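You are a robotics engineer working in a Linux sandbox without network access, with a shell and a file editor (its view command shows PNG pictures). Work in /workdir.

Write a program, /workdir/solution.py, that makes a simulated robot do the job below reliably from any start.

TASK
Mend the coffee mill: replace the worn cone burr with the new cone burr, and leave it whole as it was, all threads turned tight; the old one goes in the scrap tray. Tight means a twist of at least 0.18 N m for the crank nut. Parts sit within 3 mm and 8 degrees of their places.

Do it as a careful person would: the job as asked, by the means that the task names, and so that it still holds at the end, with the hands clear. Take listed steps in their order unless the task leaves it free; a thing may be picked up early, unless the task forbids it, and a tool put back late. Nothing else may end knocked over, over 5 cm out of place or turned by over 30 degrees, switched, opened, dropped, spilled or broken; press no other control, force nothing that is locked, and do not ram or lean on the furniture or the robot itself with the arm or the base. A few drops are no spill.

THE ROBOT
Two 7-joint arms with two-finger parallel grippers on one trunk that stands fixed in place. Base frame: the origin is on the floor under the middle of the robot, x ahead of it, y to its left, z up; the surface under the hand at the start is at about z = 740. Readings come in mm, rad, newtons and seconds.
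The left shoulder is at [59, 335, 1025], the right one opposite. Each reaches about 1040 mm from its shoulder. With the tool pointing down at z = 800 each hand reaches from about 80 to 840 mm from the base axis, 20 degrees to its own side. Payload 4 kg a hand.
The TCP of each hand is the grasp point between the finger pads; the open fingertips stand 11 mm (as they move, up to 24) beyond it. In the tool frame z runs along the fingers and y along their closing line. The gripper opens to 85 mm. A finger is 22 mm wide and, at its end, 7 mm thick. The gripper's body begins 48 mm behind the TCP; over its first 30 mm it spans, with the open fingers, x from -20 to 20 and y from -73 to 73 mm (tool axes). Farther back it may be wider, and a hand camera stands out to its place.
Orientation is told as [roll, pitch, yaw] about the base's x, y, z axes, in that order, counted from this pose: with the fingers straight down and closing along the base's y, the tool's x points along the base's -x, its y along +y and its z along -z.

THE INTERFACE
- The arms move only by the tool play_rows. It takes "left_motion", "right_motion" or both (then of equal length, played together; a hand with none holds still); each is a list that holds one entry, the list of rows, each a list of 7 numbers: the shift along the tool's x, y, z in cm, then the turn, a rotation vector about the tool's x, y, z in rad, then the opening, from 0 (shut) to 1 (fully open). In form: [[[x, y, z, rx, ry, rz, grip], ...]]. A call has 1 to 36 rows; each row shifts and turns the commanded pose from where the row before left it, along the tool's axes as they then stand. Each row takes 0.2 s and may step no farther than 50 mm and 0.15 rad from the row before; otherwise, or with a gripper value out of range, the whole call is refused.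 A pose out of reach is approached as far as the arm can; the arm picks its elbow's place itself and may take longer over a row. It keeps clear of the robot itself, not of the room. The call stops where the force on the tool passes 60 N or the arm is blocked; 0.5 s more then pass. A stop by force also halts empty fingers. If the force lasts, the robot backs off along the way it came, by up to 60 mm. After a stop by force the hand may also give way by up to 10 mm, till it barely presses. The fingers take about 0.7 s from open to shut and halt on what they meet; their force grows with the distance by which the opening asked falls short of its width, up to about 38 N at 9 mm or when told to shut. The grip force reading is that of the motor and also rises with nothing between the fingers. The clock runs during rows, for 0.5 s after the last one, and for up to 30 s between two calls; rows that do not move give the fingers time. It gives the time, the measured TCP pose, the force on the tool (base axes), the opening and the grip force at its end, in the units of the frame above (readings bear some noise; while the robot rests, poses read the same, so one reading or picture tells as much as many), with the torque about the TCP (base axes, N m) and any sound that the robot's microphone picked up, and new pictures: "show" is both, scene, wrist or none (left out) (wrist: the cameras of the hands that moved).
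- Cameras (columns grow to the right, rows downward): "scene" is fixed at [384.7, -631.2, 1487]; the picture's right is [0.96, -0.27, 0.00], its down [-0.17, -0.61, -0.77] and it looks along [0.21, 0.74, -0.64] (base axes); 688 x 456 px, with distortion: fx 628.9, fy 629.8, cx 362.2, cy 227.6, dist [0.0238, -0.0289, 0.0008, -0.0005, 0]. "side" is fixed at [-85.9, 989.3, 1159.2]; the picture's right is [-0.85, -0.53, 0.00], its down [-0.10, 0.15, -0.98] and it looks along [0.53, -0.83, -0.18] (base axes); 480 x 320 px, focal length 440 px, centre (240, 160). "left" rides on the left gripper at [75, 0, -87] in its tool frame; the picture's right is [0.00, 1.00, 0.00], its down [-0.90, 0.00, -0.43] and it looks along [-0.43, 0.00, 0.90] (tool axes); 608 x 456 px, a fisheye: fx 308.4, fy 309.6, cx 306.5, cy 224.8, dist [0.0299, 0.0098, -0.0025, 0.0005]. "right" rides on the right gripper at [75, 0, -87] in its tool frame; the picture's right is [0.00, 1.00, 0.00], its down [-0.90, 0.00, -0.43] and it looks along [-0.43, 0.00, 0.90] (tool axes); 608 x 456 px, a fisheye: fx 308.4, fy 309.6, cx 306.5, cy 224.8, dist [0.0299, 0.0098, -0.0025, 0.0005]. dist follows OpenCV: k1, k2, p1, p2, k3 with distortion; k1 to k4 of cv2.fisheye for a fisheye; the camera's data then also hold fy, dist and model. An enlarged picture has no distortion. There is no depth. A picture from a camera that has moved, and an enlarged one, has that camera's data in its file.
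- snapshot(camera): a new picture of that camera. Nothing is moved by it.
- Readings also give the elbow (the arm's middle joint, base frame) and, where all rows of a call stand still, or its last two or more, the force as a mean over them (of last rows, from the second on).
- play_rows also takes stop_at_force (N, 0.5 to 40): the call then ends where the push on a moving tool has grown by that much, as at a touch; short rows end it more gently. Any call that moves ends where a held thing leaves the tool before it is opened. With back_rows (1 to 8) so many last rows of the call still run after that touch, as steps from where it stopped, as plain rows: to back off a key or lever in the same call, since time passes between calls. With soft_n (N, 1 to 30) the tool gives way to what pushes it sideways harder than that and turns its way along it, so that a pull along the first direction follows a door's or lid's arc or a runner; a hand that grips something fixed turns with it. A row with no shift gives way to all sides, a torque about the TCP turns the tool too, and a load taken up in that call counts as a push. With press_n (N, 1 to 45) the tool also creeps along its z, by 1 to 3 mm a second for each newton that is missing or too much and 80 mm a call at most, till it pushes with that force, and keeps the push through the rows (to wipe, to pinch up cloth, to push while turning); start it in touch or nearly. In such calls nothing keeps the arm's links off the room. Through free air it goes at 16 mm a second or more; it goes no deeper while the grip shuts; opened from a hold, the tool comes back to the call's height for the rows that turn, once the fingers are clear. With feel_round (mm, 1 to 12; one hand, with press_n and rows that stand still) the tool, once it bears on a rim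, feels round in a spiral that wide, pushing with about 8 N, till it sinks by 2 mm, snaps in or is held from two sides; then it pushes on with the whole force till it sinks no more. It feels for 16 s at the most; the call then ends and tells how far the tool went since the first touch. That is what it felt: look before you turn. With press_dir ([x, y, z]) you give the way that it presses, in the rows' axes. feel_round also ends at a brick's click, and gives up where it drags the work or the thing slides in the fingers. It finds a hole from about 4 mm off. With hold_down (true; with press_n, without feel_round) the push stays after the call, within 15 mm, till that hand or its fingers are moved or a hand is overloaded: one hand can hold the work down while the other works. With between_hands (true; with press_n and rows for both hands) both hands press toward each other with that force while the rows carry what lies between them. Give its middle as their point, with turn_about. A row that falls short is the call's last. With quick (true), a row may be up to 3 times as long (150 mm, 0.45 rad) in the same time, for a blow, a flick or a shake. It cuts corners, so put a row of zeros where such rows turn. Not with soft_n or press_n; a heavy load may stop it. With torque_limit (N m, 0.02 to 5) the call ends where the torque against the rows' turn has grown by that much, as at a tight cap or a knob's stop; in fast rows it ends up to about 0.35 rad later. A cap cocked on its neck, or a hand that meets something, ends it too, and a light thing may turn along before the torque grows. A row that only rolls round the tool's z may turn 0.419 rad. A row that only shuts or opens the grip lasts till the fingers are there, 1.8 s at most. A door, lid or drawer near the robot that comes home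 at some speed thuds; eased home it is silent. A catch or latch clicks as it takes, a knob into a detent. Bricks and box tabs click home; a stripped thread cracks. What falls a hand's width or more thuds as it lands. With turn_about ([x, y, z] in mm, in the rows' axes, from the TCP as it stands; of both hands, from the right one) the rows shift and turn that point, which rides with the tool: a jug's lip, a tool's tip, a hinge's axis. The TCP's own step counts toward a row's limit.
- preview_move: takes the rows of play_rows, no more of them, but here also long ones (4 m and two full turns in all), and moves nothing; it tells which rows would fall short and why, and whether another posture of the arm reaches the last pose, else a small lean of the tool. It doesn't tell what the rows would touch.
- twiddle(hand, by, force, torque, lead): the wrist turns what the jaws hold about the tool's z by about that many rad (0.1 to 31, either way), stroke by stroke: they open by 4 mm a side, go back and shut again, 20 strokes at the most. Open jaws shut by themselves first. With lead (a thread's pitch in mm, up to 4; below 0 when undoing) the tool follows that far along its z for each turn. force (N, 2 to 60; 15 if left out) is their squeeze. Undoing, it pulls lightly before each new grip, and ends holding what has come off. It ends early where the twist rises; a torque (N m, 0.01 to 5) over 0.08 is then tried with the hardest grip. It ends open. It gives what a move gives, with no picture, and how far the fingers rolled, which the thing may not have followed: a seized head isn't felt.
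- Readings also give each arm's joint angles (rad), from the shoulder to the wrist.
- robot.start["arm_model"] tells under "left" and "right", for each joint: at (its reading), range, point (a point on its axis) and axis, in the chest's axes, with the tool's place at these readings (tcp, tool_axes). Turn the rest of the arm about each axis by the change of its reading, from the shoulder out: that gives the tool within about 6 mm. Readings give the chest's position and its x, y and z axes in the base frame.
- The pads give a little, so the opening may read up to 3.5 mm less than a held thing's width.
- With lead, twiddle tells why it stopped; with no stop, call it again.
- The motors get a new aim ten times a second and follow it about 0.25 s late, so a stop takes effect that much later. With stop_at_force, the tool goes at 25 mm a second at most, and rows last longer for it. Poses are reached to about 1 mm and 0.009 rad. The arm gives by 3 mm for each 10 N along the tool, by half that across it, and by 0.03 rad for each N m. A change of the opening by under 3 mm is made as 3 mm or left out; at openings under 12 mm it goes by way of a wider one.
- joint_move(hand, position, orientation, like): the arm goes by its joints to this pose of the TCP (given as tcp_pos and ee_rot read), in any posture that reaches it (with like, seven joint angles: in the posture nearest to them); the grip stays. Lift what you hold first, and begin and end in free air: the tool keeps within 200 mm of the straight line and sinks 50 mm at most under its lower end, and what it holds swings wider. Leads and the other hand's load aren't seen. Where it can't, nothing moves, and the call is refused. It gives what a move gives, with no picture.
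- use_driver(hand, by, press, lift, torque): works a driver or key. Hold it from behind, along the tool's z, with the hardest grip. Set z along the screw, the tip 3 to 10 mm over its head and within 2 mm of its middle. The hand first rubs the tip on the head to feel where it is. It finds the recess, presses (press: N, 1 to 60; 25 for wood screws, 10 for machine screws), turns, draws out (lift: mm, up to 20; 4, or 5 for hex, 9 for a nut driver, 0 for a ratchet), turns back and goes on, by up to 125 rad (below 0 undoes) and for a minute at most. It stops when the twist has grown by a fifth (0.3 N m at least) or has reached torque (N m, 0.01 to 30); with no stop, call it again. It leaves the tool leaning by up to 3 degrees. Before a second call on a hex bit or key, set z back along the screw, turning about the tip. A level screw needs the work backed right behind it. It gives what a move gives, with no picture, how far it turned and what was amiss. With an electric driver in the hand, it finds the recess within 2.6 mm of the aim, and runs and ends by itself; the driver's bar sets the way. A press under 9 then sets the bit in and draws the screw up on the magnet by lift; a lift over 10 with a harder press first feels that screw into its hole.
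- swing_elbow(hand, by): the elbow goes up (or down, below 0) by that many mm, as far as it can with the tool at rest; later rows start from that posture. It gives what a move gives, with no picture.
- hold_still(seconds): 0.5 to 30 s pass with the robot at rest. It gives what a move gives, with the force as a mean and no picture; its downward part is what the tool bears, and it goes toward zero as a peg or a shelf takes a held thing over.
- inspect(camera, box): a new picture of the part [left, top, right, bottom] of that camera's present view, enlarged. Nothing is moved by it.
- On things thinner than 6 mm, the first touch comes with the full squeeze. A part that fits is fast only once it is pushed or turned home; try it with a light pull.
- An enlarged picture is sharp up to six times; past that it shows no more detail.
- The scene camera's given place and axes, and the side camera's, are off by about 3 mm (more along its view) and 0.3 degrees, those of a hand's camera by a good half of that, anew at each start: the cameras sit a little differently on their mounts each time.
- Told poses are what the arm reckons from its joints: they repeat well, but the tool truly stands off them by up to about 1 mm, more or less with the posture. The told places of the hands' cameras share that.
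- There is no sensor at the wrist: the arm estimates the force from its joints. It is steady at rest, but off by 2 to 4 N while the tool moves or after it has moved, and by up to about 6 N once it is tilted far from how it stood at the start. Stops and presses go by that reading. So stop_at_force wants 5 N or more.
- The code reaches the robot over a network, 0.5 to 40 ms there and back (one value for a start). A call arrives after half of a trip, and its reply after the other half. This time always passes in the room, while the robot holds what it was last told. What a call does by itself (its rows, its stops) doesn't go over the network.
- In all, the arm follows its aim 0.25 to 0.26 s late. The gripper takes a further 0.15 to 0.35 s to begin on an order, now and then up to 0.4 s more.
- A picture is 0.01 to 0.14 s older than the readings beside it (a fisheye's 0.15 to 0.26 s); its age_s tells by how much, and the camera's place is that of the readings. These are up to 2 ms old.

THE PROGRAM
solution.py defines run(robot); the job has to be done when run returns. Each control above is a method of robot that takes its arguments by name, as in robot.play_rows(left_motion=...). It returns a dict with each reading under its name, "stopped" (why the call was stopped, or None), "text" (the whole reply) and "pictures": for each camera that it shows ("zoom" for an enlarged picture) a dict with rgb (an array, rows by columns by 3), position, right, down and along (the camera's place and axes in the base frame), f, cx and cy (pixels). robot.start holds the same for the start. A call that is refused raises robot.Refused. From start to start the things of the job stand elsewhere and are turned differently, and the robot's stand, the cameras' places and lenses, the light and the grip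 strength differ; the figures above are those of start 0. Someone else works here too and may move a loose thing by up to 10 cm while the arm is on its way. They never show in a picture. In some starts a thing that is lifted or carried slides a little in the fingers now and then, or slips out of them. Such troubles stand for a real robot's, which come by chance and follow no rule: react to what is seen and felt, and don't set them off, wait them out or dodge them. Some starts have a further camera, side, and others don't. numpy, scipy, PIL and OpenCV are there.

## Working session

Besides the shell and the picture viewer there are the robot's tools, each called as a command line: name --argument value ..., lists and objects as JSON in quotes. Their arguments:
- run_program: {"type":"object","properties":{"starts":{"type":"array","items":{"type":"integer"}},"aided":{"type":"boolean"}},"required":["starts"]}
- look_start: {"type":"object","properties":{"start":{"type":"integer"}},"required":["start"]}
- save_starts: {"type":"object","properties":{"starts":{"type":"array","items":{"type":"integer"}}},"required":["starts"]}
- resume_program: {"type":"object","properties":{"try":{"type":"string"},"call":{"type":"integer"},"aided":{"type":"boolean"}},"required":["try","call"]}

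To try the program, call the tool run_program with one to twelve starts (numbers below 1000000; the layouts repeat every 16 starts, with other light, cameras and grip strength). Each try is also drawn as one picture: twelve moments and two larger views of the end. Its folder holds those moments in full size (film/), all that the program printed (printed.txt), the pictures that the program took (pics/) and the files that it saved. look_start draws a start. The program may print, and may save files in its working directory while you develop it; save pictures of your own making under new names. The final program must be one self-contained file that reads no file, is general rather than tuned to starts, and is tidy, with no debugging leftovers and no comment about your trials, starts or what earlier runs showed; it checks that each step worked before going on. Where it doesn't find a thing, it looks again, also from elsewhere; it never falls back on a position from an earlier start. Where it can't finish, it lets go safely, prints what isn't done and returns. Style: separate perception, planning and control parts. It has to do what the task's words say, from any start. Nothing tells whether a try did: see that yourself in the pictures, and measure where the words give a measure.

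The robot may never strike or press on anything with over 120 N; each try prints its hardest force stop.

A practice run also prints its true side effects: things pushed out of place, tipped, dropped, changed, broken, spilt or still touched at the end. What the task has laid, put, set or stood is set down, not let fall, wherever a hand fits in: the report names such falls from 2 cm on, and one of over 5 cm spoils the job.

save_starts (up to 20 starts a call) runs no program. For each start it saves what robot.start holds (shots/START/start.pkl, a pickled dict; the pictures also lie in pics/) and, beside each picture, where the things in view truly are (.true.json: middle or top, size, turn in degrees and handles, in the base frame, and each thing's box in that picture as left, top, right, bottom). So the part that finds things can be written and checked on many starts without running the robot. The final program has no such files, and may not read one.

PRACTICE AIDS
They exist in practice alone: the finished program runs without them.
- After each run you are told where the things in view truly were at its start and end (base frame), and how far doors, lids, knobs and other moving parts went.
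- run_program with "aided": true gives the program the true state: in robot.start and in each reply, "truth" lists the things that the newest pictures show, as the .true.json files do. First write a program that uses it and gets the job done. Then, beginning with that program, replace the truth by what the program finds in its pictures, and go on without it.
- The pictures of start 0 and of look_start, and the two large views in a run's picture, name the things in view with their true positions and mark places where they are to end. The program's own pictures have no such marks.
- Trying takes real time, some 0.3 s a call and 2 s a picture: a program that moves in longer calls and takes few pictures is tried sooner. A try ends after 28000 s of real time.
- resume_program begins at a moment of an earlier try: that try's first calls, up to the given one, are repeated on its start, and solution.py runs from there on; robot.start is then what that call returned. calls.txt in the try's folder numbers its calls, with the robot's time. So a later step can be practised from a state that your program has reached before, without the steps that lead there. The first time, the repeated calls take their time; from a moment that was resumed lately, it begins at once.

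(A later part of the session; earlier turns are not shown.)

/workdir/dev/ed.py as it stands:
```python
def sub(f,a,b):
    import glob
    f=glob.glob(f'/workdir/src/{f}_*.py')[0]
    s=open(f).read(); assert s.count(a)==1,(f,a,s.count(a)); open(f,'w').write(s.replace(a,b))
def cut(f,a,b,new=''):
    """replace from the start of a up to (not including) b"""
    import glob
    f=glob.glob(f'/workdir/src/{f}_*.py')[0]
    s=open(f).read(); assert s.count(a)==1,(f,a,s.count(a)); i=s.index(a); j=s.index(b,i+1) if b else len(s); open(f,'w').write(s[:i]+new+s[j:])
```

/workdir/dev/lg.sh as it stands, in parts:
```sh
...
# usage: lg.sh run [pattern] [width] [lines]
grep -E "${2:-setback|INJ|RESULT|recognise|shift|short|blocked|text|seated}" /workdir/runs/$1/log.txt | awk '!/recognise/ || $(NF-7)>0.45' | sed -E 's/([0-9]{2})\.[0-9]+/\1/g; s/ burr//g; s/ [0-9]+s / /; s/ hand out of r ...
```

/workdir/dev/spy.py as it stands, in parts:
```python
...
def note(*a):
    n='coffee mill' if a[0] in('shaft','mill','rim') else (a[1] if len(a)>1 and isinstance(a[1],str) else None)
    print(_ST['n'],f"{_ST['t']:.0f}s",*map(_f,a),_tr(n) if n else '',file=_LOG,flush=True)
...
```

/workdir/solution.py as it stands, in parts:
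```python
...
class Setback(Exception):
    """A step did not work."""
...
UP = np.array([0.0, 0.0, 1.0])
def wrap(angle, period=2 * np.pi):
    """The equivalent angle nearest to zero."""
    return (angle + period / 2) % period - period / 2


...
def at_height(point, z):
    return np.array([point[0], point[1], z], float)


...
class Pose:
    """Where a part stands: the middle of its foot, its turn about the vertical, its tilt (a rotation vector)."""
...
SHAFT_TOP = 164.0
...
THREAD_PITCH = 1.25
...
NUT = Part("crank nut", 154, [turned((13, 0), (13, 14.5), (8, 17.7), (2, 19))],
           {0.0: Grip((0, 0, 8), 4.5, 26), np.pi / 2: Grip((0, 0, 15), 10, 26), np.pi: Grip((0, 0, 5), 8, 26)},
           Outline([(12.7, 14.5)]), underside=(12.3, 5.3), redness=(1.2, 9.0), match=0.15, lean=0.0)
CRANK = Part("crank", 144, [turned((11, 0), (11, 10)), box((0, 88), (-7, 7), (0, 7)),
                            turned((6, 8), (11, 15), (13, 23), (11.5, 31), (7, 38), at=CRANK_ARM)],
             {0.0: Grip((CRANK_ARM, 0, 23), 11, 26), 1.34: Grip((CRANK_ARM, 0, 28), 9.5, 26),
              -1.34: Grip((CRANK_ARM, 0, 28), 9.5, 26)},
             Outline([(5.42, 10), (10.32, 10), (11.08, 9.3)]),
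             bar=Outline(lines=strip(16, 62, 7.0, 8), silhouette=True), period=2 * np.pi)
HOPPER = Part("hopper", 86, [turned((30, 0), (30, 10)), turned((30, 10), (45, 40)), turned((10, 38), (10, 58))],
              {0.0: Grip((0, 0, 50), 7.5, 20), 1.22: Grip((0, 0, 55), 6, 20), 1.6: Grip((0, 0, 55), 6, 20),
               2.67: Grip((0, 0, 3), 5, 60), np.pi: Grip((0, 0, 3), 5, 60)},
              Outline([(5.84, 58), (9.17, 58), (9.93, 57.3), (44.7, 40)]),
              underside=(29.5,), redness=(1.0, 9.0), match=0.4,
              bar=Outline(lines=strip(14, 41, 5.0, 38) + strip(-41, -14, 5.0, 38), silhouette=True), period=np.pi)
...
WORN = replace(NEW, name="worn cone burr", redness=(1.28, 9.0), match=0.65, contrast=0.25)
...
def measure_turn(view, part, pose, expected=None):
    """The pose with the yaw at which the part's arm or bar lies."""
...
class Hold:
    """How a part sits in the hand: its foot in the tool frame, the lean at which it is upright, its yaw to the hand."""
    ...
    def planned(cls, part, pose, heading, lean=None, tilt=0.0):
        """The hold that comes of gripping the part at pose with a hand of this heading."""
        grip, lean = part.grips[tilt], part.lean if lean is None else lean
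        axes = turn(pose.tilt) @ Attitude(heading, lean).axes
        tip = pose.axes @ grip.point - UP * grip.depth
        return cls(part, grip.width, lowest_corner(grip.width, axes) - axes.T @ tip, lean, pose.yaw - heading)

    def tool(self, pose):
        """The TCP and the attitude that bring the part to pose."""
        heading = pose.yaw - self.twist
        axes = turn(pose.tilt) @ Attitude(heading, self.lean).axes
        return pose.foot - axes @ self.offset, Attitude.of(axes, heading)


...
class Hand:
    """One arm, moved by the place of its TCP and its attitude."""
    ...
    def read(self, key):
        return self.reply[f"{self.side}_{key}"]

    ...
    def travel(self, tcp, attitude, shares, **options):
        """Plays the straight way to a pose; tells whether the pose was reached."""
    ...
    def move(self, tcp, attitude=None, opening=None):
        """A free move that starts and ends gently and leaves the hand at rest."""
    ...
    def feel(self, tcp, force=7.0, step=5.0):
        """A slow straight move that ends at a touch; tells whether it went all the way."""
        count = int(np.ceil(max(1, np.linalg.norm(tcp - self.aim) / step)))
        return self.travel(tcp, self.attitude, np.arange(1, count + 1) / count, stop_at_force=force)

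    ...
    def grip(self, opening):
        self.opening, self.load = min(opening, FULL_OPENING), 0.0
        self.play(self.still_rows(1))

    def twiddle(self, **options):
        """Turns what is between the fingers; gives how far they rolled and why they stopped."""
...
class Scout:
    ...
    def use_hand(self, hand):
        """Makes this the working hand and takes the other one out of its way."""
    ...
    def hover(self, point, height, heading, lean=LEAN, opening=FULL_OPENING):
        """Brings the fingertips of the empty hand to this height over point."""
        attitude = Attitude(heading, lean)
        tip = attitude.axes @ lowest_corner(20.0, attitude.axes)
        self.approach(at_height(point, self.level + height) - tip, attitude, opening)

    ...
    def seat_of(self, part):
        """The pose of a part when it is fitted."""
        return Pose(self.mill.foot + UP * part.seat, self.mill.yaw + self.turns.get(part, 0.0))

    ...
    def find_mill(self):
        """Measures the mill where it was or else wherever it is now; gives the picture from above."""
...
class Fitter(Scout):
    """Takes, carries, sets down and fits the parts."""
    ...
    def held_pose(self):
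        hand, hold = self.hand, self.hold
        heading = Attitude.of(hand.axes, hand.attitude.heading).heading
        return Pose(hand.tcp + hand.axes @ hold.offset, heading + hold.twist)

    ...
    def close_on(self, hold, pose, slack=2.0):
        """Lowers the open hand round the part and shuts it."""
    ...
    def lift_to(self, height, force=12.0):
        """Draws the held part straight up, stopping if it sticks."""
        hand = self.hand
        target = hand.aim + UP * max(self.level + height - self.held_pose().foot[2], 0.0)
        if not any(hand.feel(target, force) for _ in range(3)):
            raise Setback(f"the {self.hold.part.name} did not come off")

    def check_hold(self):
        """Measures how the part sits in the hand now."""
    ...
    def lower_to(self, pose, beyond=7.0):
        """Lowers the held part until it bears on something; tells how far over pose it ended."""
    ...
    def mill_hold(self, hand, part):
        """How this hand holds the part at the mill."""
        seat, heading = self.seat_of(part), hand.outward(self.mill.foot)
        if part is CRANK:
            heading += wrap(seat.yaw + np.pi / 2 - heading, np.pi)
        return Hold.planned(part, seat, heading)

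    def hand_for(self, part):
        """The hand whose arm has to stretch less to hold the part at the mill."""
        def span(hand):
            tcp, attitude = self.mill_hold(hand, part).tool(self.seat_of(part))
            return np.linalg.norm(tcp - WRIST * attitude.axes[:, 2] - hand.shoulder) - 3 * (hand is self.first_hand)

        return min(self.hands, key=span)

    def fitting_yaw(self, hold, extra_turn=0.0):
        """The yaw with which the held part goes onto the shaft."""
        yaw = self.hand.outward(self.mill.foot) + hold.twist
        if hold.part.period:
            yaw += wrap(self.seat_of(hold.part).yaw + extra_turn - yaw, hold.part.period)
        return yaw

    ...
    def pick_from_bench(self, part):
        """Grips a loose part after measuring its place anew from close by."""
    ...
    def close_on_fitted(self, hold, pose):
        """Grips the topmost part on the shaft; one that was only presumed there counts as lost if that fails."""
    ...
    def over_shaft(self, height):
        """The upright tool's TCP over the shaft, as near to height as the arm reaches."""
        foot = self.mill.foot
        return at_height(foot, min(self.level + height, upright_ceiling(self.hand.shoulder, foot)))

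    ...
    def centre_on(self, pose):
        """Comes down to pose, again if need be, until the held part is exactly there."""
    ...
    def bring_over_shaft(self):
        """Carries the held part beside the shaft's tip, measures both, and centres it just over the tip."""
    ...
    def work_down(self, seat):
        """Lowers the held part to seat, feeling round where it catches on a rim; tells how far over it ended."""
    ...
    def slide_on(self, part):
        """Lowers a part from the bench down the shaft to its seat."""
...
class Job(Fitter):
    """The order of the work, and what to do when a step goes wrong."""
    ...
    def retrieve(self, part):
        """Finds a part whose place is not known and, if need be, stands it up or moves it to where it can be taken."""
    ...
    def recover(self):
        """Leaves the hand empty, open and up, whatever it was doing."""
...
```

```bash
cd /workdir/dev; cat > polish4.py <<'EOF'
from ed import sub,cut
sub('g','''    TIGHT = 0.3  # N m
''','''    SNUG, TIGHT = 0.05, 0.3  # twists on the nut, in N m
''')
sub('g','''        self.crank_lead = np.radians(4.0)  # makes up for how the nut drags the crank along
''','')
sub('g','''    def fitting_yaw(self, hold, extra_turn=0.0):''','''    def fitting_yaw(self, hold):''')
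sub('g','self.seat_of(hold.part).yaw + extra_turn - yaw','self.seat_of(hold.part).yaw - yaw')
sub('g','''        extra_turn = self.crank_lead if part is CRANK else 0.0
        yaw = self.fitting_yaw(hold, extra_turn)
''','''        yaw = self.fitting_yaw(hold)
''')
sub('g','self.fitting_yaw(hold, extra_turn))','self.fitting_yaw(hold))')
sub('g','''    def unscrew_nut(self):
        """Undoes the nut turn by turn until it can be lifted off."""
        self.find_mill()
''','''    def grip_nut(self):
        """Shuts the upright hand on the nut on the shaft; gives the hold, which is not one to carry it by yet."""
        self.find_mill()
''')
sub('g','''        self.close_on_fitted(hold, self.seat_of(NUT))
        hold, self.hold, seated = self.hold, None, hand.tcp
''','''        self.close_on_fitted(hold, self.seat_of(NUT))
        hold, self.hold = self.hold, None
        return hold

    def unscrew_nut(self):
        """Undoes the nut turn by turn until it can be lifted off."""
        hold = self.grip_nut()
        hand, seated, attitude = self.hand, self.hand.tcp, self.hand.attitude
''')
cut('g','''    def screw_on_nut(self):''','''class Job(Fitter)''','''    def wind_nut(self, torque, depth):
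        """Turns the gripped nut, depth at most over its seat, till it stops at torque twice over; gives the angle."""
        hand, width = self.hand, NUT.grips[0.0].width
        attitude, start, rolled, stops = hand.attitude, hand.tcp, 0.0, 0
        while rolled < 70 and stops < 2:
            angle, reason = hand.twiddle(by=2 * np.pi, force=15, lead=THREAD_PITCH, torque=torque)
            if hand.opening < width + 4:
                raise Setback("the nut fell off the shaft")
            rolled += max(angle, 0.5)
            stops = stops * (angle < 0.5) + 1 if "torque asked for" in reason else 0
            hand.move(start - UP * min(rolled / (2 * np.pi) * THREAD_PITCH, depth), attitude, width + 12)
        hand.move(at_height(hand.aim, self.over_shaft(205)[2]))
        return rolled

    def screw_on_nut(self):
        """Screws the nut from the bench onto the shaft until it is snug."""
        self.pick_from_bench(NUT)
        mouth = self.bring_over_shaft()
        mouth.foot[2] = self.level + SHAFT_TOP - 3
        if abs(self.work_down(mouth)) > 2.5:
            raise Setback("the nut did not find the shaft")
        self.hold = None
        rolled = self.wind_nut(self.SNUG, 7.0)
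        self.fitted.append(NUT)
        if not 30 < rolled < 70:
            raise Setback("the nut did not stop at the foot of its thread")

    def turn_error(self, part):
        """How far a fitted part is turned from how it was."""
        view, seat = self.find_mill(), self.seat_of(part)
        error = wrap(measure_turn(view, part, seat).yaw - seat.yaw, part.period)
        note("seated", part.name, np.degrees(error))
        return error

    def turn_crank(self, error):
        """Takes the fitted crank by its knob and turns it back by error."""
        hand, seat = self.hand, self.seat_of(CRANK)
        pose = Pose(seat.foot, seat.yaw + error)
        hold = Hold.planned(CRANK, pose, pose.yaw - self.mill_hold(hand, CRANK).twist)
        self.hover(self.mill.foot, 195, pose.yaw - hold.twist, opening=hold.width + 16)
        self.close_on(hold, pose)
        self.hold = None
        for yaw in np.linspace(pose.yaw, seat.yaw, 2 + int(abs(error) / 0.1))[1:]:
            if not hand.travel(*hold.tool(Pose(seat.foot, yaw)), np.linspace(0.25, 1, 4), stop_at_force=10.0):
                break
            note("F", hand.read("wrist_force"))
        hand.grip(hold.width + 16)
        hand.feel(at_height(hand.aim, self.level + 215))


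''')
sub('g','''        self.tray_checked = False
''','''        self.nut_tight = self.tray_checked = False
        self.crank_turns = 0
''')
cut('g','''        if part is not NUT:
            self.slide_on(part)''','''    def presume_fitted''','''        if part is NUT:
            self.screw_on_nut()
        else:
            self.slide_on(part)
        self.missing.clear()
        if part is HOPPER and abs(self.turn_error(part)) > np.radians(6.0) and self.attempts[part] < 3:
            raise Setback("the hopper is turned from how it was")
        self.misfits.discard(part)

    def tighten(self, part):
        """Turns the crank, which the nut has dragged along, back to where it pointed; then makes the nut tight."""
        self.use_hand(self.hand_for(CRANK))
        while self.crank_turns < 3 and abs(error := self.turn_error(CRANK)) > np.radians(1.5):
            self.crank_turns += 1
            self.turn_crank(error)
        self.use_hand(self.hand_for(part))
        self.grip_nut()
        if self.wind_nut(self.TIGHT, 0.0) >= 70:
            raise Setback("the nut did not get tight")
        self.nut_tight = True
        note("final", "crank", np.degrees(self.turn_error(CRANK)))

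''')
sub('g','''        if self.scrapped and not self.tray_checked:
''','''        if NUT in self.fitted and not self.nut_tight:
            return self.tighten, NUT
        if self.scrapped and not self.tray_checked:
''')
sub('g','''        return wrong + [f"the {WORN.name} is not in the scrap tray"] * (not self.scrapped)
''','''        if NUT in self.fitted and not self.nut_tight:
            wrong.append(f"the {NUT.name} is not tight")
        if not self.scrapped:
            wrong.append(f"the {WORN.name} is not in the scrap tray")
        return wrong
''')
EOF
python3 polish4.py; cd ..; cat > dev/x7.py <<'EOF'

_tw=Hand.twiddle
def _twiddle(self,**o):
    r=_tw(self,**o)
    if o['by']>0: self.robot.snapshot(camera='scene'); note('CR','crank',o['torque'],r[0]); note('NU','crank nut')
    return r
Hand.twiddle=_twiddle
EOF
cat src/[a-g]_*.py dev/spy.py dev/x7.py > solution.py; python3 -m py_compile solution.py
```

```text
(no output)
```

run_program --starts '[55,56,59,61]' --aided true

```text
start 55: the program ran to its end; ended at 1198 s after 411 calls; force stops 0; side effects: none; picture: runs/046_start55/film.png
truly, at the start (base frame, mm): coffee mill middle [657.0, -6.0, 822.0], turned -82.0 degrees; cone burr middle [480.0, -37.0, 760.0], turned -96.0 degrees; ring burr middle [657.0, -6.0, 820.0], turned -82.0 degrees; mill hopper middle [657.0, -6.0, 855.0], turned -82.0 degrees; mill crank middle [663.0, -48.0, 903.0], turned -82.0 degrees; crank nut middle [657.0, -6.0, 903.0], turned -82.0 degrees; worn cone burr middle [657.0, -6.0, 826.0], turned -82.0 degrees; scrap tray top [516.0, 104.0, 744.0], turned -90.0 degrees; valve needle middle [611.0, 281.0, 798.0], turned -90.0 degrees; scrap tray middle [516.0, 104.0, 750.0],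 turned -90.0 degrees; upper post middle [611.0, 328.0, 811.0], turned -90.0 degrees; piston seal middle [531.0, -171.0, 744.0], turned -90.0 degrees; tower shelf middle [421.0, 374.0, 760.0], turned -90.0 degrees; dome nut middle [341.0, 334.0, 749.0], turned -90.0 degrees; piston seal middle [531.0, -256.0, 744.0], turned -90.0 degrees; upper post middle [611.0, 374.0, 811.0], turned -90.0 degrees
truly, at the end (base frame, mm): coffee mill middle [657.0, -6.0, 822.0], turned -82.0 degrees; cone burr middle [658.0, -6.0, 826.0], turned -102.0 degrees; ring burr middle [658.0, -6.0, 820.0], turned -83.0 degrees; mill hopper middle [658.0, -5.0, 855.0], turned -81.0 degrees; mill crank middle [663.0, -47.0, 903.0], turned -83.0 degrees; crank nut middle [657.0, -6.0, 903.0], turned -99.0 degrees; worn cone burr middle [516.0, 106.0, 764.0], turned -67.0 degrees; scrap tray top [516.0, 104.0, 744.0], turned -90.0 degrees; scrap tray middle [516.0, 104.0, 750.0], turned -90.0 degrees; piston seal middle [531.0, -171.0, 744.0], turned -90.0 degrees; lower post middle [611.0, 466.0, 818.0], turned -90.0 degrees; lower post middle [611.0, 420.0, 818.0], turned -90.0 degrees; spacer ring middle [621.0, -171.0, 744.0], turned -90.0 degrees; tower shelf middle [421.0, 374.0, 760.0], turned -90.0 degrees; dome nut middle [341.0, 414.0, 749.0], turned -90.0 degrees; upper post middle [611.0, 374.0, 811.0], turned -90.0 degrees
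Setback with the crank: the crank did not go down to its seat.
The mill is mended.

start 56: the program ran to its end; ended at 1149 s after 388 calls; force stops 0; side effects: none; picture: runs/046_start56/film.png
truly, at the start (base frame, mm): coffee mill middle [652.0, 83.0, 822.0], turned -94.0 degrees; cone burr middle [446.0, -40.0, 760.0], turned -13.0 degrees; ring burr middle [652.0, 83.0, 820.0], turned -94.0 degrees; mill hopper middle [652.0, 83.0, 855.0], turned -94.0 degrees; mill crank middle [648.0, 41.0, 903.0], turned -94.0 degrees; crank nut middle [652.0, 83.0, 903.0], turned -94.0 degrees; worn cone burr middle [652.0, 83.0, 826.0], turned -94.0 degrees; scrap tray top [516.0, 104.0, 744.0], turned -90.0 degrees; piston seal middle [531.0, -171.0, 744.0], turned -90.0 degrees; spacer ring middle [621.0, -171.0, 744.0], turned -90.0 degrees; piston seal middle [531.0, -256.0, 744.0], turned -90.0 degrees; scrap tray middle [516.0, 104.0, 750.0], turned -90.0 degrees; piston middle [716.0, -171.0, 804.0], turned -90.0 degrees; piston collar middle [621.0, -256.0, 748.0], turned -90.0 degrees; valve needle middle [611.0, 281.0, 798.0], turned -90.0 degrees; upper post middle [611.0, 328.0, 811.0], turned -90.0 degrees
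truly, at the end (base frame, mm): coffee mill middle [652.0, 83.0, 822.0], turned -94.0 degrees; cone burr middle [652.0, 83.0, 826.0], turned 2.0 degrees; ring burr middle [652.0, 83.0, 820.0], turned -101.0 degrees; mill hopper middle [652.0, 83.0, 855.0], turned -97.0 degrees; mill crank middle [648.0, 41.0, 903.0], turned -95.0 degrees; crank nut middle [652.0, 83.0, 903.0], turned -126.0 degrees; worn cone burr middle [518.0, 105.0, 764.0], turned -95.0 degrees; scrap tray top [516.0, 104.0, 744.0], turned -90.0 degrees; scrap tray middle [516.0, 104.0, 750.0], turned -90.0 degrees; piston seal middle [531.0, -171.0, 744.0], turned -90.0 degrees; spacer ring middle [621.0, -171.0, 744.0], turned -90.0 degrees; valve needle middle [611.0, 281.0, 798.0], turned -90.0 degrees; spare group head middle [606.0, -436.0, 819.0], turned -90.0 degrees; piston middle [716.0, -171.0, 804.0], turned -90.0 degrees; piston seal middle [531.0, -256.0, 744.0], turned -90.0 degrees; piston collar middle [621.0, -256.0, 748.0], turned -90.0 degrees
Setback with the crank: a part slipped out of the fingers.
Setback with the new cone burr: the new cone burr is not where it was.
The mill is mended.

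start 59: the program ran to its end; ended at 1108 s after 358 calls; force stops 0; side effects: none; picture: runs/046_start59/film.png
truly, at the start (base frame, mm): coffee mill middle [703.0, -85.0, 822.0], turned -103.0 degrees; cone burr middle [567.0, 59.0, 760.0], turned -5.0 degrees; ring burr middle [703.0, -85.0, 820.0], turned -103.0 degrees; mill hopper middle [703.0, -85.0, 855.0], turned -103.0 degrees; mill crank middle [693.0, -126.0, 903.0], turned -103.0 degrees; crank nut middle [703.0, -85.0, 903.0], turned -103.0 degrees; worn cone burr middle [703.0, -85.0, 826.0], turned -103.0 degrees; scrap tray top [528.0, -76.0, 744.0], turned -69.0 degrees; dome nut middle [391.0, 284.0, 749.0], turned -90.0 degrees; piston seal middle [581.0, -221.0, 744.0], turned -90.0 degrees
truly, at the end (base frame, mm): coffee mill middle [703.0, -85.0, 822.0], turned -103.0 degrees; cone burr middle [703.0, -85.0, 826.0], turned -21.0 degrees; ring burr middle [702.0, -85.0, 820.0], turned -103.0 degrees; mill hopper middle [703.0, -85.0, 855.0], turned -104.0 degrees; mill crank middle [693.0, -126.0, 903.0], turned -103.0 degrees; crank nut middle [703.0, -85.0, 903.0], turned -140.0 degrees; worn cone burr middle [530.0, -71.0, 764.0], turned -94.0 degrees; scrap tray top [528.0, -76.0, 744.0], turned -69.0 degrees; scrap tray middle [528.0, -76.0, 750.0], turned -69.0 degrees; valve needle middle [661.0, 231.0, 798.0], turned -90.0 degrees; piston seal middle [581.0, -221.0, 744.0], turned -90.0 degrees; dome nut middle [391.0, 364.0, 749.0], turned -90.0 degrees; lower post middle [661.0, 416.0, 818.0], turned -90.0 degrees; tower base middle [586.0, 584.0, 761.0], turned -90.0 degrees; tower shelf middle [471.0, 324.0, 760.0], turned -90.0 degrees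; upper post middle [661.0, 278.0, 811.0], turned -90.0 degrees
Setback with the ring burr: a part slipped out of the fingers.
The mill is mended.

start 61: the program ran to its end; ended at 1138 s after 367 calls; force stops 0; side effects: none; picture: runs/046_start61/film.png
truly, at the start (base frame, mm): coffee mill middle [671.0, 53.0, 822.0], turned -99.0 degrees; cone burr middle [517.0, -96.0, 760.0], turned 55.0 degrees; ring burr middle [671.0, 53.0, 820.0], turned -99.0 degrees; mill hopper middle [671.0, 53.0, 855.0], turned -99.0 degrees; mill crank middle [664.0, 12.0, 903.0], turned -99.0 degrees; crank nut middle [671.0, 53.0, 903.0], turned -99.0 degrees; worn cone burr middle [671.0, 53.0, 826.0], turned -99.0 degrees; scrap tray top [484.0, -2.0, 744.0], turned -83.0 degrees; piston seal middle [531.0, -221.0, 744.0], turned -90.0 degrees; valve needle middle [611.0, 231.0, 798.0], turned -90.0 degrees; tower shelf middle [421.0, 324.0, 760.0], turned -90.0 degrees; upper post middle [611.0, 278.0, 811.0], turned -90.0 degrees; piston seal middle [531.0, -306.0, 744.0], turned -90.0 degrees; dome nut middle [341.0, 284.0, 749.0], turned -90.0 degrees; scrap tray middle [484.0, -2.0, 750.0], turned -83.0 degrees; tower shelf middle [511.0, 324.0, 760.0], turned -90.0 degrees
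truly, at the end (base frame, mm): coffee mill middle [671.0, 53.0, 822.0], turned -99.0 degrees; cone burr middle [672.0, 53.0, 826.0], turned 89.0 degrees; ring burr middle [671.0, 54.0, 820.0], turned -109.0 degrees; mill hopper middle [672.0, 54.0, 855.0], turned -100.0 degrees; mill crank middle [664.0, 12.0, 903.0], turned -100.0 degrees; crank nut middle [671.0, 53.0, 903.0], turned -130.0 degrees; worn cone burr middle [487.0, -1.0, 764.0], turned -108.0 degrees; scrap tray top [484.0, -2.0, 744.0], turned -83.0 degrees; scrap tray middle [484.0, -2.0, 750.0], turned -83.0 degrees; valve needle middle [611.0, 231.0, 798.0], turned -90.0 degrees; piston seal middle [531.0, -221.0, 744.0], turned -90.0 degrees; spare group head middle [606.0, -486.0, 819.0], turned -90.0 degrees; upper post middle [611.0, 278.0, 811.0], turned -90.0 degrees; spacer ring middle [621.0, -221.0, 744.0], turned -90.0 degrees; piston middle [716.0, -221.0, 804.0], turned -90.0 degrees; upper post middle [611.0, 324.0, 811.0], turned -90.0 degrees
Setback with the new cone burr: the new cone burr is not between the fingers.
The mill is mended.
```

```bash
cd /workdir; for s in 55 56 59 61; do echo == $s; grep -E " CR | NU |seated crank|STEP crank nut put_on|twiddle| F |final|grip crank" runs/046_start$s/log.txt | awk '/STEP crank nut put_on/{p=1} p' | sed -E 's/ the hand.*//; s/fingers rolled[^/]*//; s/the twist at the wrist//' | tail -n +17| cut -c1-150; done
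```

```text
== 55
360 1049s NU crank nut  <T 657 -6 z895 y-76 t0>
362 1093s twiddle [657.40 -4.20 921.60] 38.40 / strokes: 5 / stopped:  rose to the torque asked for 
363 1093s CR crank 0.05 5.93  <T 661 -48 z884 y-85 t0>
363 1093s NU crank nut  <T 657 -6 z894 y-71 t0>
365 1106s twiddle [657.50 -4.40 921.90] 38.40 / strokes: 2 / stopped:  rose to the torque asked for 
366 1106s CR crank 0.05 0.00  <T 661 -48 z884 y-85 t0>
366 1106s NU crank nut  <T 657 -6 z894 y-76 t0>
372 1114s seated crank -2.74  <T 661 -48 z884 y-85 t0>
377 1125s grip crank 25.70 34.20 [0.49 -1.02 0.65]  <T 661 -48 z884 y-85 t0>
378 1126s F [1.20 -3.80 -0.30] 
384 1134s seated crank -0.13  <T 663 -47 z884 y-83 t0>
392 1147s grip crank nut 25.10 33.40 [0.28 -0.65 0.25]  <T 657 -6 z894 y-73 t0>
393 1158s twiddle [658.00 -4.60 921.40] 38.40 / strokes: 2 / stopped:  rose to the torque asked for 
394 1158s CR crank 0.30 0.19  <T 663 -47 z884 y-83 t0>
394 1158s NU crank nut  <T 657 -6 z894 y-96 t0>
396 1174s twiddle [657.40 -4.80 921.80] 39.70 / strokes: 2 / stopped:  rose to the torque asked for 
397 1174s CR crank 0.30 0.37  <T 663 -47 z884 y-83 t0>
397 1174s NU crank nut  <T 657 -6 z894 y-99 t0>
403 1183s seated crank -0.27  <T 663 -47 z884 y-83 t0>
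403 1183s final crank -0.27  <T 663 -47 z884 y-83 t0>
== 56
339 1006s NU crank nut  <T 652 83 z895 y-98 t0>
341 1050s twiddle [652.00 82.20 920.30] 38.50 / strokes: 5 / stopped:  rose to the torque asked for 
342 1050s CR crank 0.05 6.11  <T 646 42 z884 y-98 t0>
342 1050s NU crank nut  <T 652 83 z894 y-95 t0>
344 1064s twiddle [652.80 81.70 921.20] 38.50 / strokes: 2 / stopped:  rose to the torque asked for 
345 1064s CR crank 0.05 0.02  <T 646 42 z884 y-98 t0>
345 1064s NU crank nut  <T 652 83 z894 y-100 t0>
351 1072s seated crank -3.40  <T 646 42 z884 y-98 t0>
355 1080s grip crank 25.50 31.70 [0.35 0.15 -0.46]  <T 646 42 z884 y-98 t0>
356 1081s F [-0.50 1.10 0.90] 
362 1089s seated crank -0.30  <T 649 41 z884 y-95 t0>
370 1101s grip crank nut 25.20 31.20 [0.39 0.05 0.14]  <T 652 83 z894 y-97 t0>
371 1113s twiddle [653.30 81.20 920.00] 38.50 / strokes: 2 / stopped:  rose to the torque asked for 
372 1113s CR crank 0.30 0.19  <T 649 41 z884 y-95 t0>
372 1113s NU crank nut  <T 652 83 z894 y-123 t0>
374 1129s twiddle [652.00 82.10 920.20] 38.50 / strokes: 2 / stopped:  rose to the torque asked for 
375 1129s CR crank 0.30 0.38  <T 648 41 z884 y-95 t0>
375 1129s NU crank nut  <T 652 83 z894 y-126 t0>
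381 1138s seated crank -0.42  <T 648 41 z884 y-95 t0>
381 1138s final crank -0.42  <T 648 41 z884 y-95 t0>
== 59
305 943s NU crank nut  <T 703 -85 z895 y-115 t0>
307 956s twiddle [705.10 -85.70 923.80] 38.40 / strokes: 2 / stopped:  rose to the torque asked for 
308 956s CR crank 0.05 0.31  <T 691 -126 z878 y-106 t4>
308 956s NU crank nut  <T 703 -85 z895 y-133 t0>
310 1001s twiddle [704.00 -86.00 921.00] 38.80 / strokes: 6 / stopped:  rose to the torque asked for 
311 1001s CR crank 0.05 5.29  <T 691 -125 z884 y-106 t0>
311 1001s NU crank nut  <T 703 -85 z894 y-112 t0>
313 1018s twiddle [704.70 -85.70 922.20] 38.40 / strokes: 2 / stopped:  rose to the torque asked for 
314 1018s CR crank 0.05 0.02  <T 691 -125 z884 y-106 t0>
314 1018s NU crank nut  <T 703 -85 z894 y-114 t0>
320 1026s seated crank -3.21  <T 691 -125 z884 y-106 t0>
325 1037s grip crank 25.70 38.50 [0.49 -0.04 0.09]  <T 691 -125 z884 y-106 t0>
326 1039s F [-0.70 -2.20 -2.00] 
332 1048s seated crank -0.10  <T 694 -126 z884 y-103 t0>
340 1059s grip crank nut 25.10 38.50 [-0.36 -0.25 0.59]  <T 703 -85 z894 y-111 t0>
341 1072s twiddle [703.90 -85.90 921.50] 38.40 / strokes: 2 / stopped:  rose to the torque asked for 
342 1072s CR crank 0.30 0.19  <T 693 -126 z884 y-103 t0>
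342 1072s NU crank nut  <T 703 -85 z894 y-137 t0>
344 1088s twiddle [703.90 -85.90 921.30] 39.70 / strokes: 2 / stopped:  rose to the torque asked for 
345 1088s CR crank 0.30 0.40  <T 693 -126 z884 y-103 t0>
345 1088s NU crank nut  <T 703 -85 z894 y-140 t0>
351 1096s seated crank -0.32  <T 693 -126 z884 y-103 t0>
351 1096s final crank -0.32  <T 693 -126 z884 y-103 t0>
== 61
312 959s NU crank nut  <T 671 53 z895 y-100 t0>
314 989s twiddle [670.80 53.90 920.50] 38.50 / strokes: 4 / stopped:  rose to the torque asked for 
315 989s CR crank 0.05 3.40  <T 662 12 z881 y-103 t2>
315 989s NU crank nut  <T 671 53 z895 y65 t0>
317 1019s twiddle [670.90 53.50 920.10] 39.20 / strokes: 4 / stopped:  rose to the torque asked for 
318 1019s CR crank 0.05 2.79  <T 662 13 z884 y-103 t0>
318 1019s NU crank nut  <T 671 53 z894 y-96 t0>
320 1033s twiddle [671.20 53.60 920.70] 38.50 / strokes: 2 / stopped:  rose to the torque asked for 
321 1033s CR crank 0.05 0.02  <T 662 13 z884 y-103 t0>
321 1033s NU crank nut  <T 671 53 z894 y-99 t0>
327 1041s seated crank -3.03  <T 662 13 z884 y-103 t0>
331 1048s grip crank 25.60 36.00 [-0.26 0.25 -0.17]  <T 662 13 z884 y-103 t0>
332 1050s F [-1.70 2.20 3.00] 
338 1058s seated crank 0.14  <T 665 12 z884 y-100 t0>
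346 1070s grip crank nut 25.20 35.70 [-0.00 -0.10 0.34]  <T 671 53 z894 y-96 t0>
347 1082s twiddle [671.40 53.70 920.00] 38.50 / strokes: 2 / stopped:  rose to the torque asked for 
348 1082s CR crank 0.30 0.19  <T 665 12 z884 y-100 t0>
348 1082s NU crank nut  <T 671 53 z894 y-126 t0>
350 1101s twiddle [671.60 54.70 920.10] 38.90 / strokes: 3 / stopped:  rose to the torque asked for 
351 1101s CR crank 0.30 1.26  <T 664 12 z884 y-100 t0>
351 1101s NU crank nut  <T 671 53 z894 y-129 t0>
353 1118s twiddle [671.50 53.60 920.10] 38.50 / strokes: 2 / stopped:  rose to the torque asked for 
354 1118s CR crank 0.30 0.02  <T 664 12 z884 y-100 t0>
354 1118s NU crank nut  <T 671 53 z894 y-130 t0>
360 1126s seated crank -0.53  <T 664 12 z884 y-100 t0>
360 1126s final crank -0.53  <T 664 12 z884 y-100 t0>
```

```bash
cd /workdir; grep -h "seated hopper" runs/04*/log.txt | awk '{print $5}' | sort -n | tr '\n' ' '; echo; for r in 043_start55 044_start55 046_start55 043_start59; do echo == $r; awk '/STEP crank put_on/{p=1} /STEP crank nut put_on/{p=0} p' runs/$r/log.txt | grep -E "hold|centre|lowered|shaft|grip|setback|blocked" | cut -c1-130; done
```

```text
-2.84 -1.58 -1.55 -1.41 -1.33 -1.29 -1.22 -1.18 -1.12 -1.07 -1.04 -1.00 -0.82 -0.65 -0.64 -0.55 -0.52 -0.44 -0.41 -0.31 -0.24 -0.21 -0.17 -0.17 -0.13 -0.10 -0.05 0.14 0.15 0.36 0.37 0.38 0.43 0.52 0.70 0.84 1.15 1.46 2.12 2.95 
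== 043_start55
238 664s grip crank 25.70 33.70 [-0.17 0.12 0.14]  <T 363 78 z740 y-44 t0>
241 670s shaft [657.76 -3.59 739.73] 0.86 0.73  <T 657 -6 z740 y-82 t0>
243 670s hold crank [-0.48 0.00 1.33] 0.83  <T 639 -52 z928 y-77 t0>
245 673s centre crank [-0.76 -0.32 0.00]  <T 639 -52 z928 y-77 t0>
247 676s centre crank [0.40 0.09 0.00]  <T 639 -52 z928 y-77 t0>
248 678s lowered crank 5.53 [3.90 0.50 -0.90]  <T 639 -52 z928 y-77 t0>
249 680s lowered crank 5.13 [3.70 -0.10 -0.70]  <T 639 -52 z928 y-77 t0>
251 680s hold crank [-2.26 -0.17 14.50] 1.09  <T 667 -49 z887 y-77 t10>
251 680s setback crank the crank did not go down to its seat  <T 667 -49 z887 y-77 t10>
255 689s lowered crank 15.46 [2.50 0.00 1.50]  <T 667 -49 z887 y-77 t10>
256 690s lowered crank 15.46 [2.60 -0.50 1.30]  <T 667 -49 z887 y-77 t10>
263 711s lowered crank 15.86 [0.40 1.00 0.60]  <T 478 39 z1018 y-94 t39>
264 712s lowered crank 15.96 [0.70 0.80 0.20]  <T 478 39 z1018 y-94 t39>
271 735s lowered crank 16.06 [2.10 1.20 0.80]  <T 478 40 z1018 y-94 t40>
272 736s lowered crank 16.06 [2.00 1.50 0.90]  <T 478 40 z1018 y-94 t40>
310 793s grip crank 25.70 33.90 [0.25 -0.44 0.64]  <T 397 8 z740 y-31 t0>
313 799s shaft [657.43 -3.68 739.73] 0.87 0.72  <T 657 -6 z740 y-82 t0>
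315 799s hold crank [-0.90 -0.00 1.25] 0.75  <T 638 -51 z928 y-77 t0>
317 802s centre crank [0.95 0.44 0.00]  <T 638 -51 z928 y-77 t0>
319 805s centre crank [-0.49 -0.60 0.00]  <T 638 -51 z928 y-77 t0>
321 808s centre crank [0.63 -0.18 0.00]  <T 638 -51 z928 y-77 t0>
323 810s centre crank [0.37 0.19 0.00]  <T 638 -51 z928 y-77 t0>
324 813s lowered crank 1.04 [2.10 0.00 4.60]  <T 638 -51 z928 y-77 t0>
326 813s hold crank [0.03 0.00 -0.09] -0.12  <T 667 -47 z884 y-77 t0>
== 044_start55
243 656s grip crank 25.70 33.80 [0.05 0.17 -0.47]  <T 364 78 z740 y-45 t0>
246 662s shaft [657.40 -3.47 739.64] 0.86 0.74  <T 657 -6 z740 y-82 t0>
248 662s hold crank [-0.81 -0.00 1.01] 1.36  <T 635 -50 z927 y-81 t0>
250 666s centre crank [0.47 0.17 0.00]  <T 635 -50 z927 y-81 t0>
252 668s centre crank [-0.24 -0.45 0.00]  <T 635 -50 z927 y-81 t0>
254 671s centre crank [0.36 0.25 0.00]  <T 635 -50 z927 y-81 t0>
255 673s blocked [662.70 -85.44 918.79] [0.80 -2.36 1.81]  [3.30 -2.30 4.20] 
255 673s lowered crank 1.31 [3.30 -2.30 4.20]  <T 635 -50 z927 y-81 t0>
257 673s hold crank [-0.63 -0.05 12.06] -1.18  <T 663 -49 z884 y-82 t6>
257 673s setback crank the crank did not go down to its seat  <T 663 -49 z884 y-82 t6>
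261 683s lowered crank 12.88 [2.40 -0.10 -0.40]  <T 663 -49 z884 y-82 t6>
262 684s lowered crank 12.78 [1.90 0.00 0.20]  <T 663 -49 z884 y-82 t6>
269 706s lowered crank 13.28 [0.20 0.80 2.10]  <T 478 40 z1019 y-93 t38>
270 707s lowered crank 13.28 [-0.20 0.90 2.00]  <T 478 40 z1019 y-93 t38>
277 730s lowered crank 13.38 [2.70 -0.10 -0.50]  <T 477 39 z1019 y-93 t38>
278 732s lowered crank 13.48 [2.50 0.40 -0.80]  <T 477 39 z1019 y-93 t38>
316 790s grip crank 25.70 33.30 [-0.36 -0.73 0.53]  <T 398 8 z740 y-32 t0>
319 796s shaft [657.57 -3.37 739.64] 0.86 0.72  <T 657 -6 z740 y-82 t0>
321 796s hold crank [-0.53 0.00 1.52] 0.79  <T 636 -50 z928 y-81 t0>
323 799s centre crank [0.22 0.18 0.00]  <T 636 -50 z928 y-81 t0>
324 802s lowered crank 1.22 [0.30 -2.70 1.60]  <T 636 -50 z928 y-81 t0>
326 802s hold crank [-0.29 -0.00 0.13] 0.01  <T 663 -47 z883 y-82 t1>
== 046_start55
242 670s grip crank 25.70 33.80 [-0.06 0.41 0.55]  <T 363 79 z740 y-44 t0>
245 676s shaft [657.27 -3.32 740.22] 0.87 0.70  <T 657 -6 z740 y-82 t0>
247 676s hold crank [-0.45 -0.00 1.08] 0.90  <T 635 -50 z928 y-81 t0>
249 680s centre crank [0.48 0.02 0.00]  <T 635 -50 z928 y-81 t0>
251 682s centre crank [-0.95 -0.39 0.00]  <T 635 -50 z928 y-81 t0>
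253 685s centre crank [-0.01 0.00 0.00]  <T 635 -50 z928 y-81 t0>
254 687s lowered crank 9.08 [3.60 1.90 -1.10]  <T 635 -50 z928 y-81 t0>
255 688s blocked [662.44 -85.34 920.32] [1.46 -3.16 -0.12]  [5.80 -0.40 1.00] 
255 688s lowered crank -0.62 [5.80 -0.40 1.00]  <T 635 -50 z928 y-81 t0>
257 688s hold crank [-2.44 -0.02 13.69] -0.34  <T 664 -49 z882 y-81 t8>
257 688s setback crank the crank did not go down to its seat  <T 664 -49 z882 y-81 t8>
261 700s lowered crank 14.77 [3.90 0.30 -0.50]  <T 664 -49 z882 y-81 t8>
262 701s lowered crank 14.77 [4.40 -0.40 -0.20]  <T 664 -49 z882 y-81 t8>
263 709s blocked [330.40 -6.60 937.38] [-0.20 3.00 -0.48]  [2.10 -1.00 -1.60] 
270 727s lowered crank 14.87 [1.50 0.70 1.60]  <T 477 39 z1018 y-93 t39>
271 728s lowered crank 14.97 [2.20 0.30 2.20]  <T 477 39 z1018 y-93 t39>
278 751s lowered crank 15.07 [2.20 0.60 -0.30]  <T 476 40 z1017 y-93 t39>
279 752s lowered crank 15.07 [2.30 1.00 -0.30]  <T 476 40 z1017 y-93 t39>
316 808s grip crank 25.70 33.50 [0.38 -0.58 0.45]  <T 398 8 z740 y-31 t0>
319 814s shaft [657.50 -3.37 740.22] 0.86 0.73  <T 657 -6 z740 y-82 t0>
321 814s hold crank [-0.46 0.00 1.89] 1.02  <T 636 -51 z927 y-81 t0>
323 817s centre crank [0.63 -0.11 0.00]  <T 636 -51 z927 y-81 t0>
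325 820s centre crank [0.09 0.16 0.00]  <T 636 -51 z927 y-81 t0>
326 822s lowered crank 1.19 [3.60 0.10 3.60]  <T 636 -51 z927 y-81 t0>
328 822s hold crank [-0.03 0.00 -0.18] -0.09  <T 663 -47 z883 y-82 t1>
== 043_start59
241 666s grip crank 25.70 38.60 [-0.09 0.30 0.24]  <T 361 68 z740 y-33 t0>
244 674s shaft [703.72 -85.99 740.02] 0.84 0.68  <T 703 -85 z740 y-103 t0>
246 674s hold crank [-0.66 -0.00 0.50] 1.01  <T 669 -122 z927 y-98 t0>
248 677s centre crank [0.32 0.22 0.00]  <T 669 -122 z927 y-98 t0>
249 679s lowered crank -1.40 [-3.10 -4.50 -2.30]  <T 669 -122 z927 y-98 t0>
251 679s hold crank [-1.63 0.03 8.31] 2.11  <T 696 -127 z882 y-99 t4>
251 679s setback crank the crank did not go down to its seat  <T 696 -127 z882 y-99 t4>
255 690s lowered crank 8.20 [-1.40 -1.90 -0.30]  <T 696 -127 z882 y-99 t4>
256 691s lowered crank 8.10 [-2.10 -1.20 -0.50]  <T 696 -127 z882 y-99 t4>
276 722s grip crank 25.70 38.80 [0.19 0.10 0.24]  <T 589 70 z740 y-54 t0>
279 728s shaft [703.61 -85.84 740.02] 0.85 0.64  <T 703 -85 z740 y-103 t0>
281 728s hold crank [-0.16 0.00 0.36] 0.72  <T 669 -122 z928 y-98 t0>
283 731s centre crank [0.24 0.20 0.00]  <T 669 -122 z928 y-98 t0>
284 733s lowered crank 0.56 [-3.30 -3.10 -1.60]  <T 669 -122 z928 y-98 t0>
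286 733s hold crank [-0.18 0.00 0.28] 0.15  <T 696 -126 z884 y-99 t0>
```

```bash
cd /workdir; python3 - <<'EOF'
import glob,re,numpy as np
rows=[]
vec=lambda l:np.array(re.search(r'\[(.*?)\]',l).group(1).split(),float)
for run in sorted(glob.glob('runs/03[78]_start*')+glob.glob('runs/04[0-46]_start*')):
    L=open(run+'/log.txt').read().split('\n')
    for i,l in enumerate(L):
        if 'STEP crank put_on' in l:
            seg=[]
            for m in L[i+1:]:
                if 'STEP' in m: break
                seg.append(m)
            H=[m for m in seg if ' hold crank [' in m]; S=[m for m in seg if ' shaft [' in m]; Lw=[m for m in seg if 'lowered crank' in m]
            if len(H)<2: continue
            t=re.search(r'<T (\S+) (\S+)',S[0]).groups()
            rows.append((run[5:],vec(H[0]),vec(H[1]),vec(S[0])[:2]-np.array(t,float),any('not go down' in m for m in seg)))
for r in sorted(rows,key=lambda r:r[1][2]): print(r[0],r[1][[0,2]],r[2][[0,2]],np.round(r[3],1),'JAM' if r[4] else '')
EOF
```

```text
042_start51 [-4.06 -1.27] [-0.38  0.28] [-0.3  1.7] 
044_start57 [ 0.75 -0.44] [-0.21  0.43] [-0.1 -0.5] 
040_start38 [-0.44 -0.4 ] [-1.65  8.7 ] [-0.4  1.1] JAM
037_start3 [ 0.15 -0.19] [0.06 0.01] [-0.5 -0.2] 
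041_start40 [-1.22 -0.1 ] [0.05 0.3 ] [ 0.6 -0.2] 
041_start41 [-0.19  0.07] [0.23 0.23] [-0.2  0.8] 
043_start57 [0.55 0.13] [-0.05  0.45] [-0.3 -0.2] 
037_start18 [0.43 0.25] [-0.3   0.08] [-0.4  0.5] 
038_start22 [-0.61  0.27] [-1.61  9.51] [0.  0.9] JAM
040_start38 [-0.19  0.35] [-0.48  0.56] [-0.5 -0.2] 
043_start59 [-0.16  0.36] [-0.18  0.28] [ 0.6 -0.8] 
040_start33 [0.04 0.38] [0.02 0.03] [1.1 0.6] 
041_start43 [-0.13  0.42] [-0.8   0.77] [ 0.6 -0.2] 
038_start24 [-0.09  0.43] [-0.06  0.01] [-0.1  0.8] 
037_start4 [-0.16  0.44] [-0.12  0.41] [0.9 0.6] 
041_start49 [-0.3   0.47] [-0.02  0.55] [ 0.9 -0.1] 
043_start61 [-0.08  0.47] [ 0.06 -0.11] [0.4 1.5] 
043_start59 [-0.66  0.5 ] [-1.63  8.31] [ 0.7 -1. ] JAM
043_start62 [-0.95  0.51] [-0.16  0.26] [0.3 1.4] 
041_start39 [0.43 0.53] [-0.99  0.53] [0.5 1.6] 
041_start47 [-0.38  0.54] [-0.31  0.59] [0.  0.4] 
037_start20 [-0.04  0.55] [0.   0.14] [ 0.2 -0.5] 
041_start44 [-0.41  0.62] [-0.17  0.45] [-0.3  2.4] 
038_start7 [-0.98  0.68] [-0.15  0.35] [0.6 0.7] 
037_start16 [0.57 0.69] [-0.16 -0.53] [-0.6 -0.5] 
044_start58 [-0.18  0.73] [-0.18  0.27] [0.3 1. ] 
037_start17 [-0.46  0.74] [-0.3  0.7] [ 0.8 -0.7] 
042_start52 [1.08 0.75] [-0.46  0.15] [1.1 0.5] 
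038_start27 [0.45 0.76] [-0.07  0.02] [0.  0.1] 
038_start26 [-0.17  0.8 ] [-1.65  6.28] [ 0.3 -0.2] JAM
041_start45 [-0.05  0.82] [-0.06  0.29] [ 1.  -0.2] 
041_start42 [-0.09  0.83] [-0.1   0.06] [0.2 0.7] 
040_start30 [-0.19  0.86] [-0.65  0.51] [0.3 1.4] 
046_start56 [-0.28  0.87] [-0.32  0.3 ] [ 0.3 -0. ] 
041_start46 [-1.25  0.91] [-0.17 -0.07] [-0.2  2.7] 
042_start34 [0.21 0.91] [-0.28  0.17] [0.  0.8] 
043_start56 [-0.62  0.91] [-0.63  0.56] [ 0.1 -0.1] 
038_start26 [-0.23  0.92] [0.25 0.32] [0.9 0.2] 
041_start48 [-0.51  0.95] [-1.1   1.74] [-0.3  0.6] 
038_start22 [-0.84  0.99] [-0.53  0.49] [0.2 0.5] 
037_start19 [-0.31  1.01] [-0.43  0.34] [-0.2  0.6] 
043_start58 [-0.12  1.01] [ 0.08 -0.28] [0.4 0.7] 
044_start55 [-0.81  1.01] [-0.63 12.06] [0.4 2.5] JAM
038_start23 [0.26 1.03] [-0.16  0.11] [1.  0.3] 
038_start21 [0.22 1.04] [-0.12  0.65] [-0.1  0. ] 
043_start60 [-0.17  1.04] [-0.16  0.77] [0.2 0.7] 
040_start28 [-0.16  1.08] [-0.14  0.47] [ 0.6 -0. ] 
046_start55 [-0.45  1.08] [-2.44 13.69] [0.3 2.7] JAM
042_start54 [-1.02  1.14] [-0.22  0.14] [0.9 2.4] 
038_start25 [-0.33  1.19] [-0.32  0.34] [-0.2  1.4] 
046_start59 [-0.71  1.2 ] [-0.28  0.58] [ 0.4 -0.7] 
043_start55 [-0.9   1.25] [ 0.03 -0.09] [0.4 2.3] 
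043_start55 [-0.48  1.33] [-2.26 14.5 ] [0.8 2.4] JAM
046_start61 [0.08 1.42] [0.   0.05] [0.7 1.6] 
041_start46 [-0.64  1.48] [-2.33  9.  ] [0.7 3.1] JAM
044_start56 [-0.6   1.49] [ 0.05 -0.33] [0.1 0.1] 
044_start55 [-0.53  1.52] [-0.29  0.13] [0.6 2.6] 
046_start55 [-0.46  1.89] [-0.03 -0.18] [0.5 2.6] 
041_start50 [-0.16  1.92] [-0.34  1.81] [-0.5  2. ] 
```

```bash
cd /workdir/dev; cat > polish5.py <<'EOF'
from ed import sub,cut
sub('g','SNUG, TIGHT = 0.05, 0.3','SNUG, TIGHT = 0.1, 0.3')
sub('g','np.radians(6.0)','np.radians(5.0)')
sub('g','''        if part is CRANK:
            self.lower_to(seat, 0.5)
            self.check_hold()
            gap = self.held_pose().foot[2] - seat.foot[2]
        else:
            gap = self.work_down(seat)
        if abs(gap) > 2.5:
''','''        gap = self.lower_crank(seat) if part is CRANK else self.work_down(seat)
        if abs(gap) > 2.5:
''')
sub('g','''    def slide_on(self, part):
''','''    def lower_crank(self, seat):
        """As work_down, but by sight: a crank that catches tips in the fingers and does not stop the hand."""
        self.lower_to(seat, 0.5)
        level_hold = replace(self.hold)
        self.check_hold()
        gap, self.hold = self.held_pose().foot[2] - seat.foot[2], level_hold
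        return gap

    def slide_on(self, part):
''')
EOF
python3 polish5.py; cd ..; cat > dev/x9.py <<'EOF'

_so=Fitter.slide_on
def _slide(self,part):
    if part is not CRANK: return _so(self,part)
    res=[]
    for dx,dy in [(0,0),(0,.8),(0,-.8),(.8,0),(-.8,0),(0,1.6),(0,-1.6),(1.6,0),(-1.6,0)]:
        try:
            if not self.hold:
                if part not in self.loose: raise Exception('lost')
                self.pick_from_bench(part)
            seat=self.bring_over_shaft()
            seat.foot+=np.array([dx,dy,0]); self.centre_on(seat)
            r0=self.held_pose().foot-self.mill.foot
            seat.foot[2]=self.level+part.seat
            gap=self.lower_crank(seat)
            r1=self.held_pose().foot-self.mill.foot
            note('TRIAL',self.hand.side,np.array([dx,dy]),r0[:2],r1[:2],gap)
            if gap>1.5: self.recover(); self.find_mill()
            else: self.lift_to(SHAFT_TOP+10)
        except Setback as e:
            note('TRIAL',self.hand.side,np.array([dx,dy]),str(e)); self.recover(); self.find_mill()
            if part not in self.loose and part not in self.fitted: self.retrieve(part)
    raise Exception('done')
Fitter.slide_on=_slide
EOF
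cat src/[a-g]_*.py dev/spy.py dev/x9.py > solution.py; python3 -m py_compile solution.py
```

```text
(no output)
```

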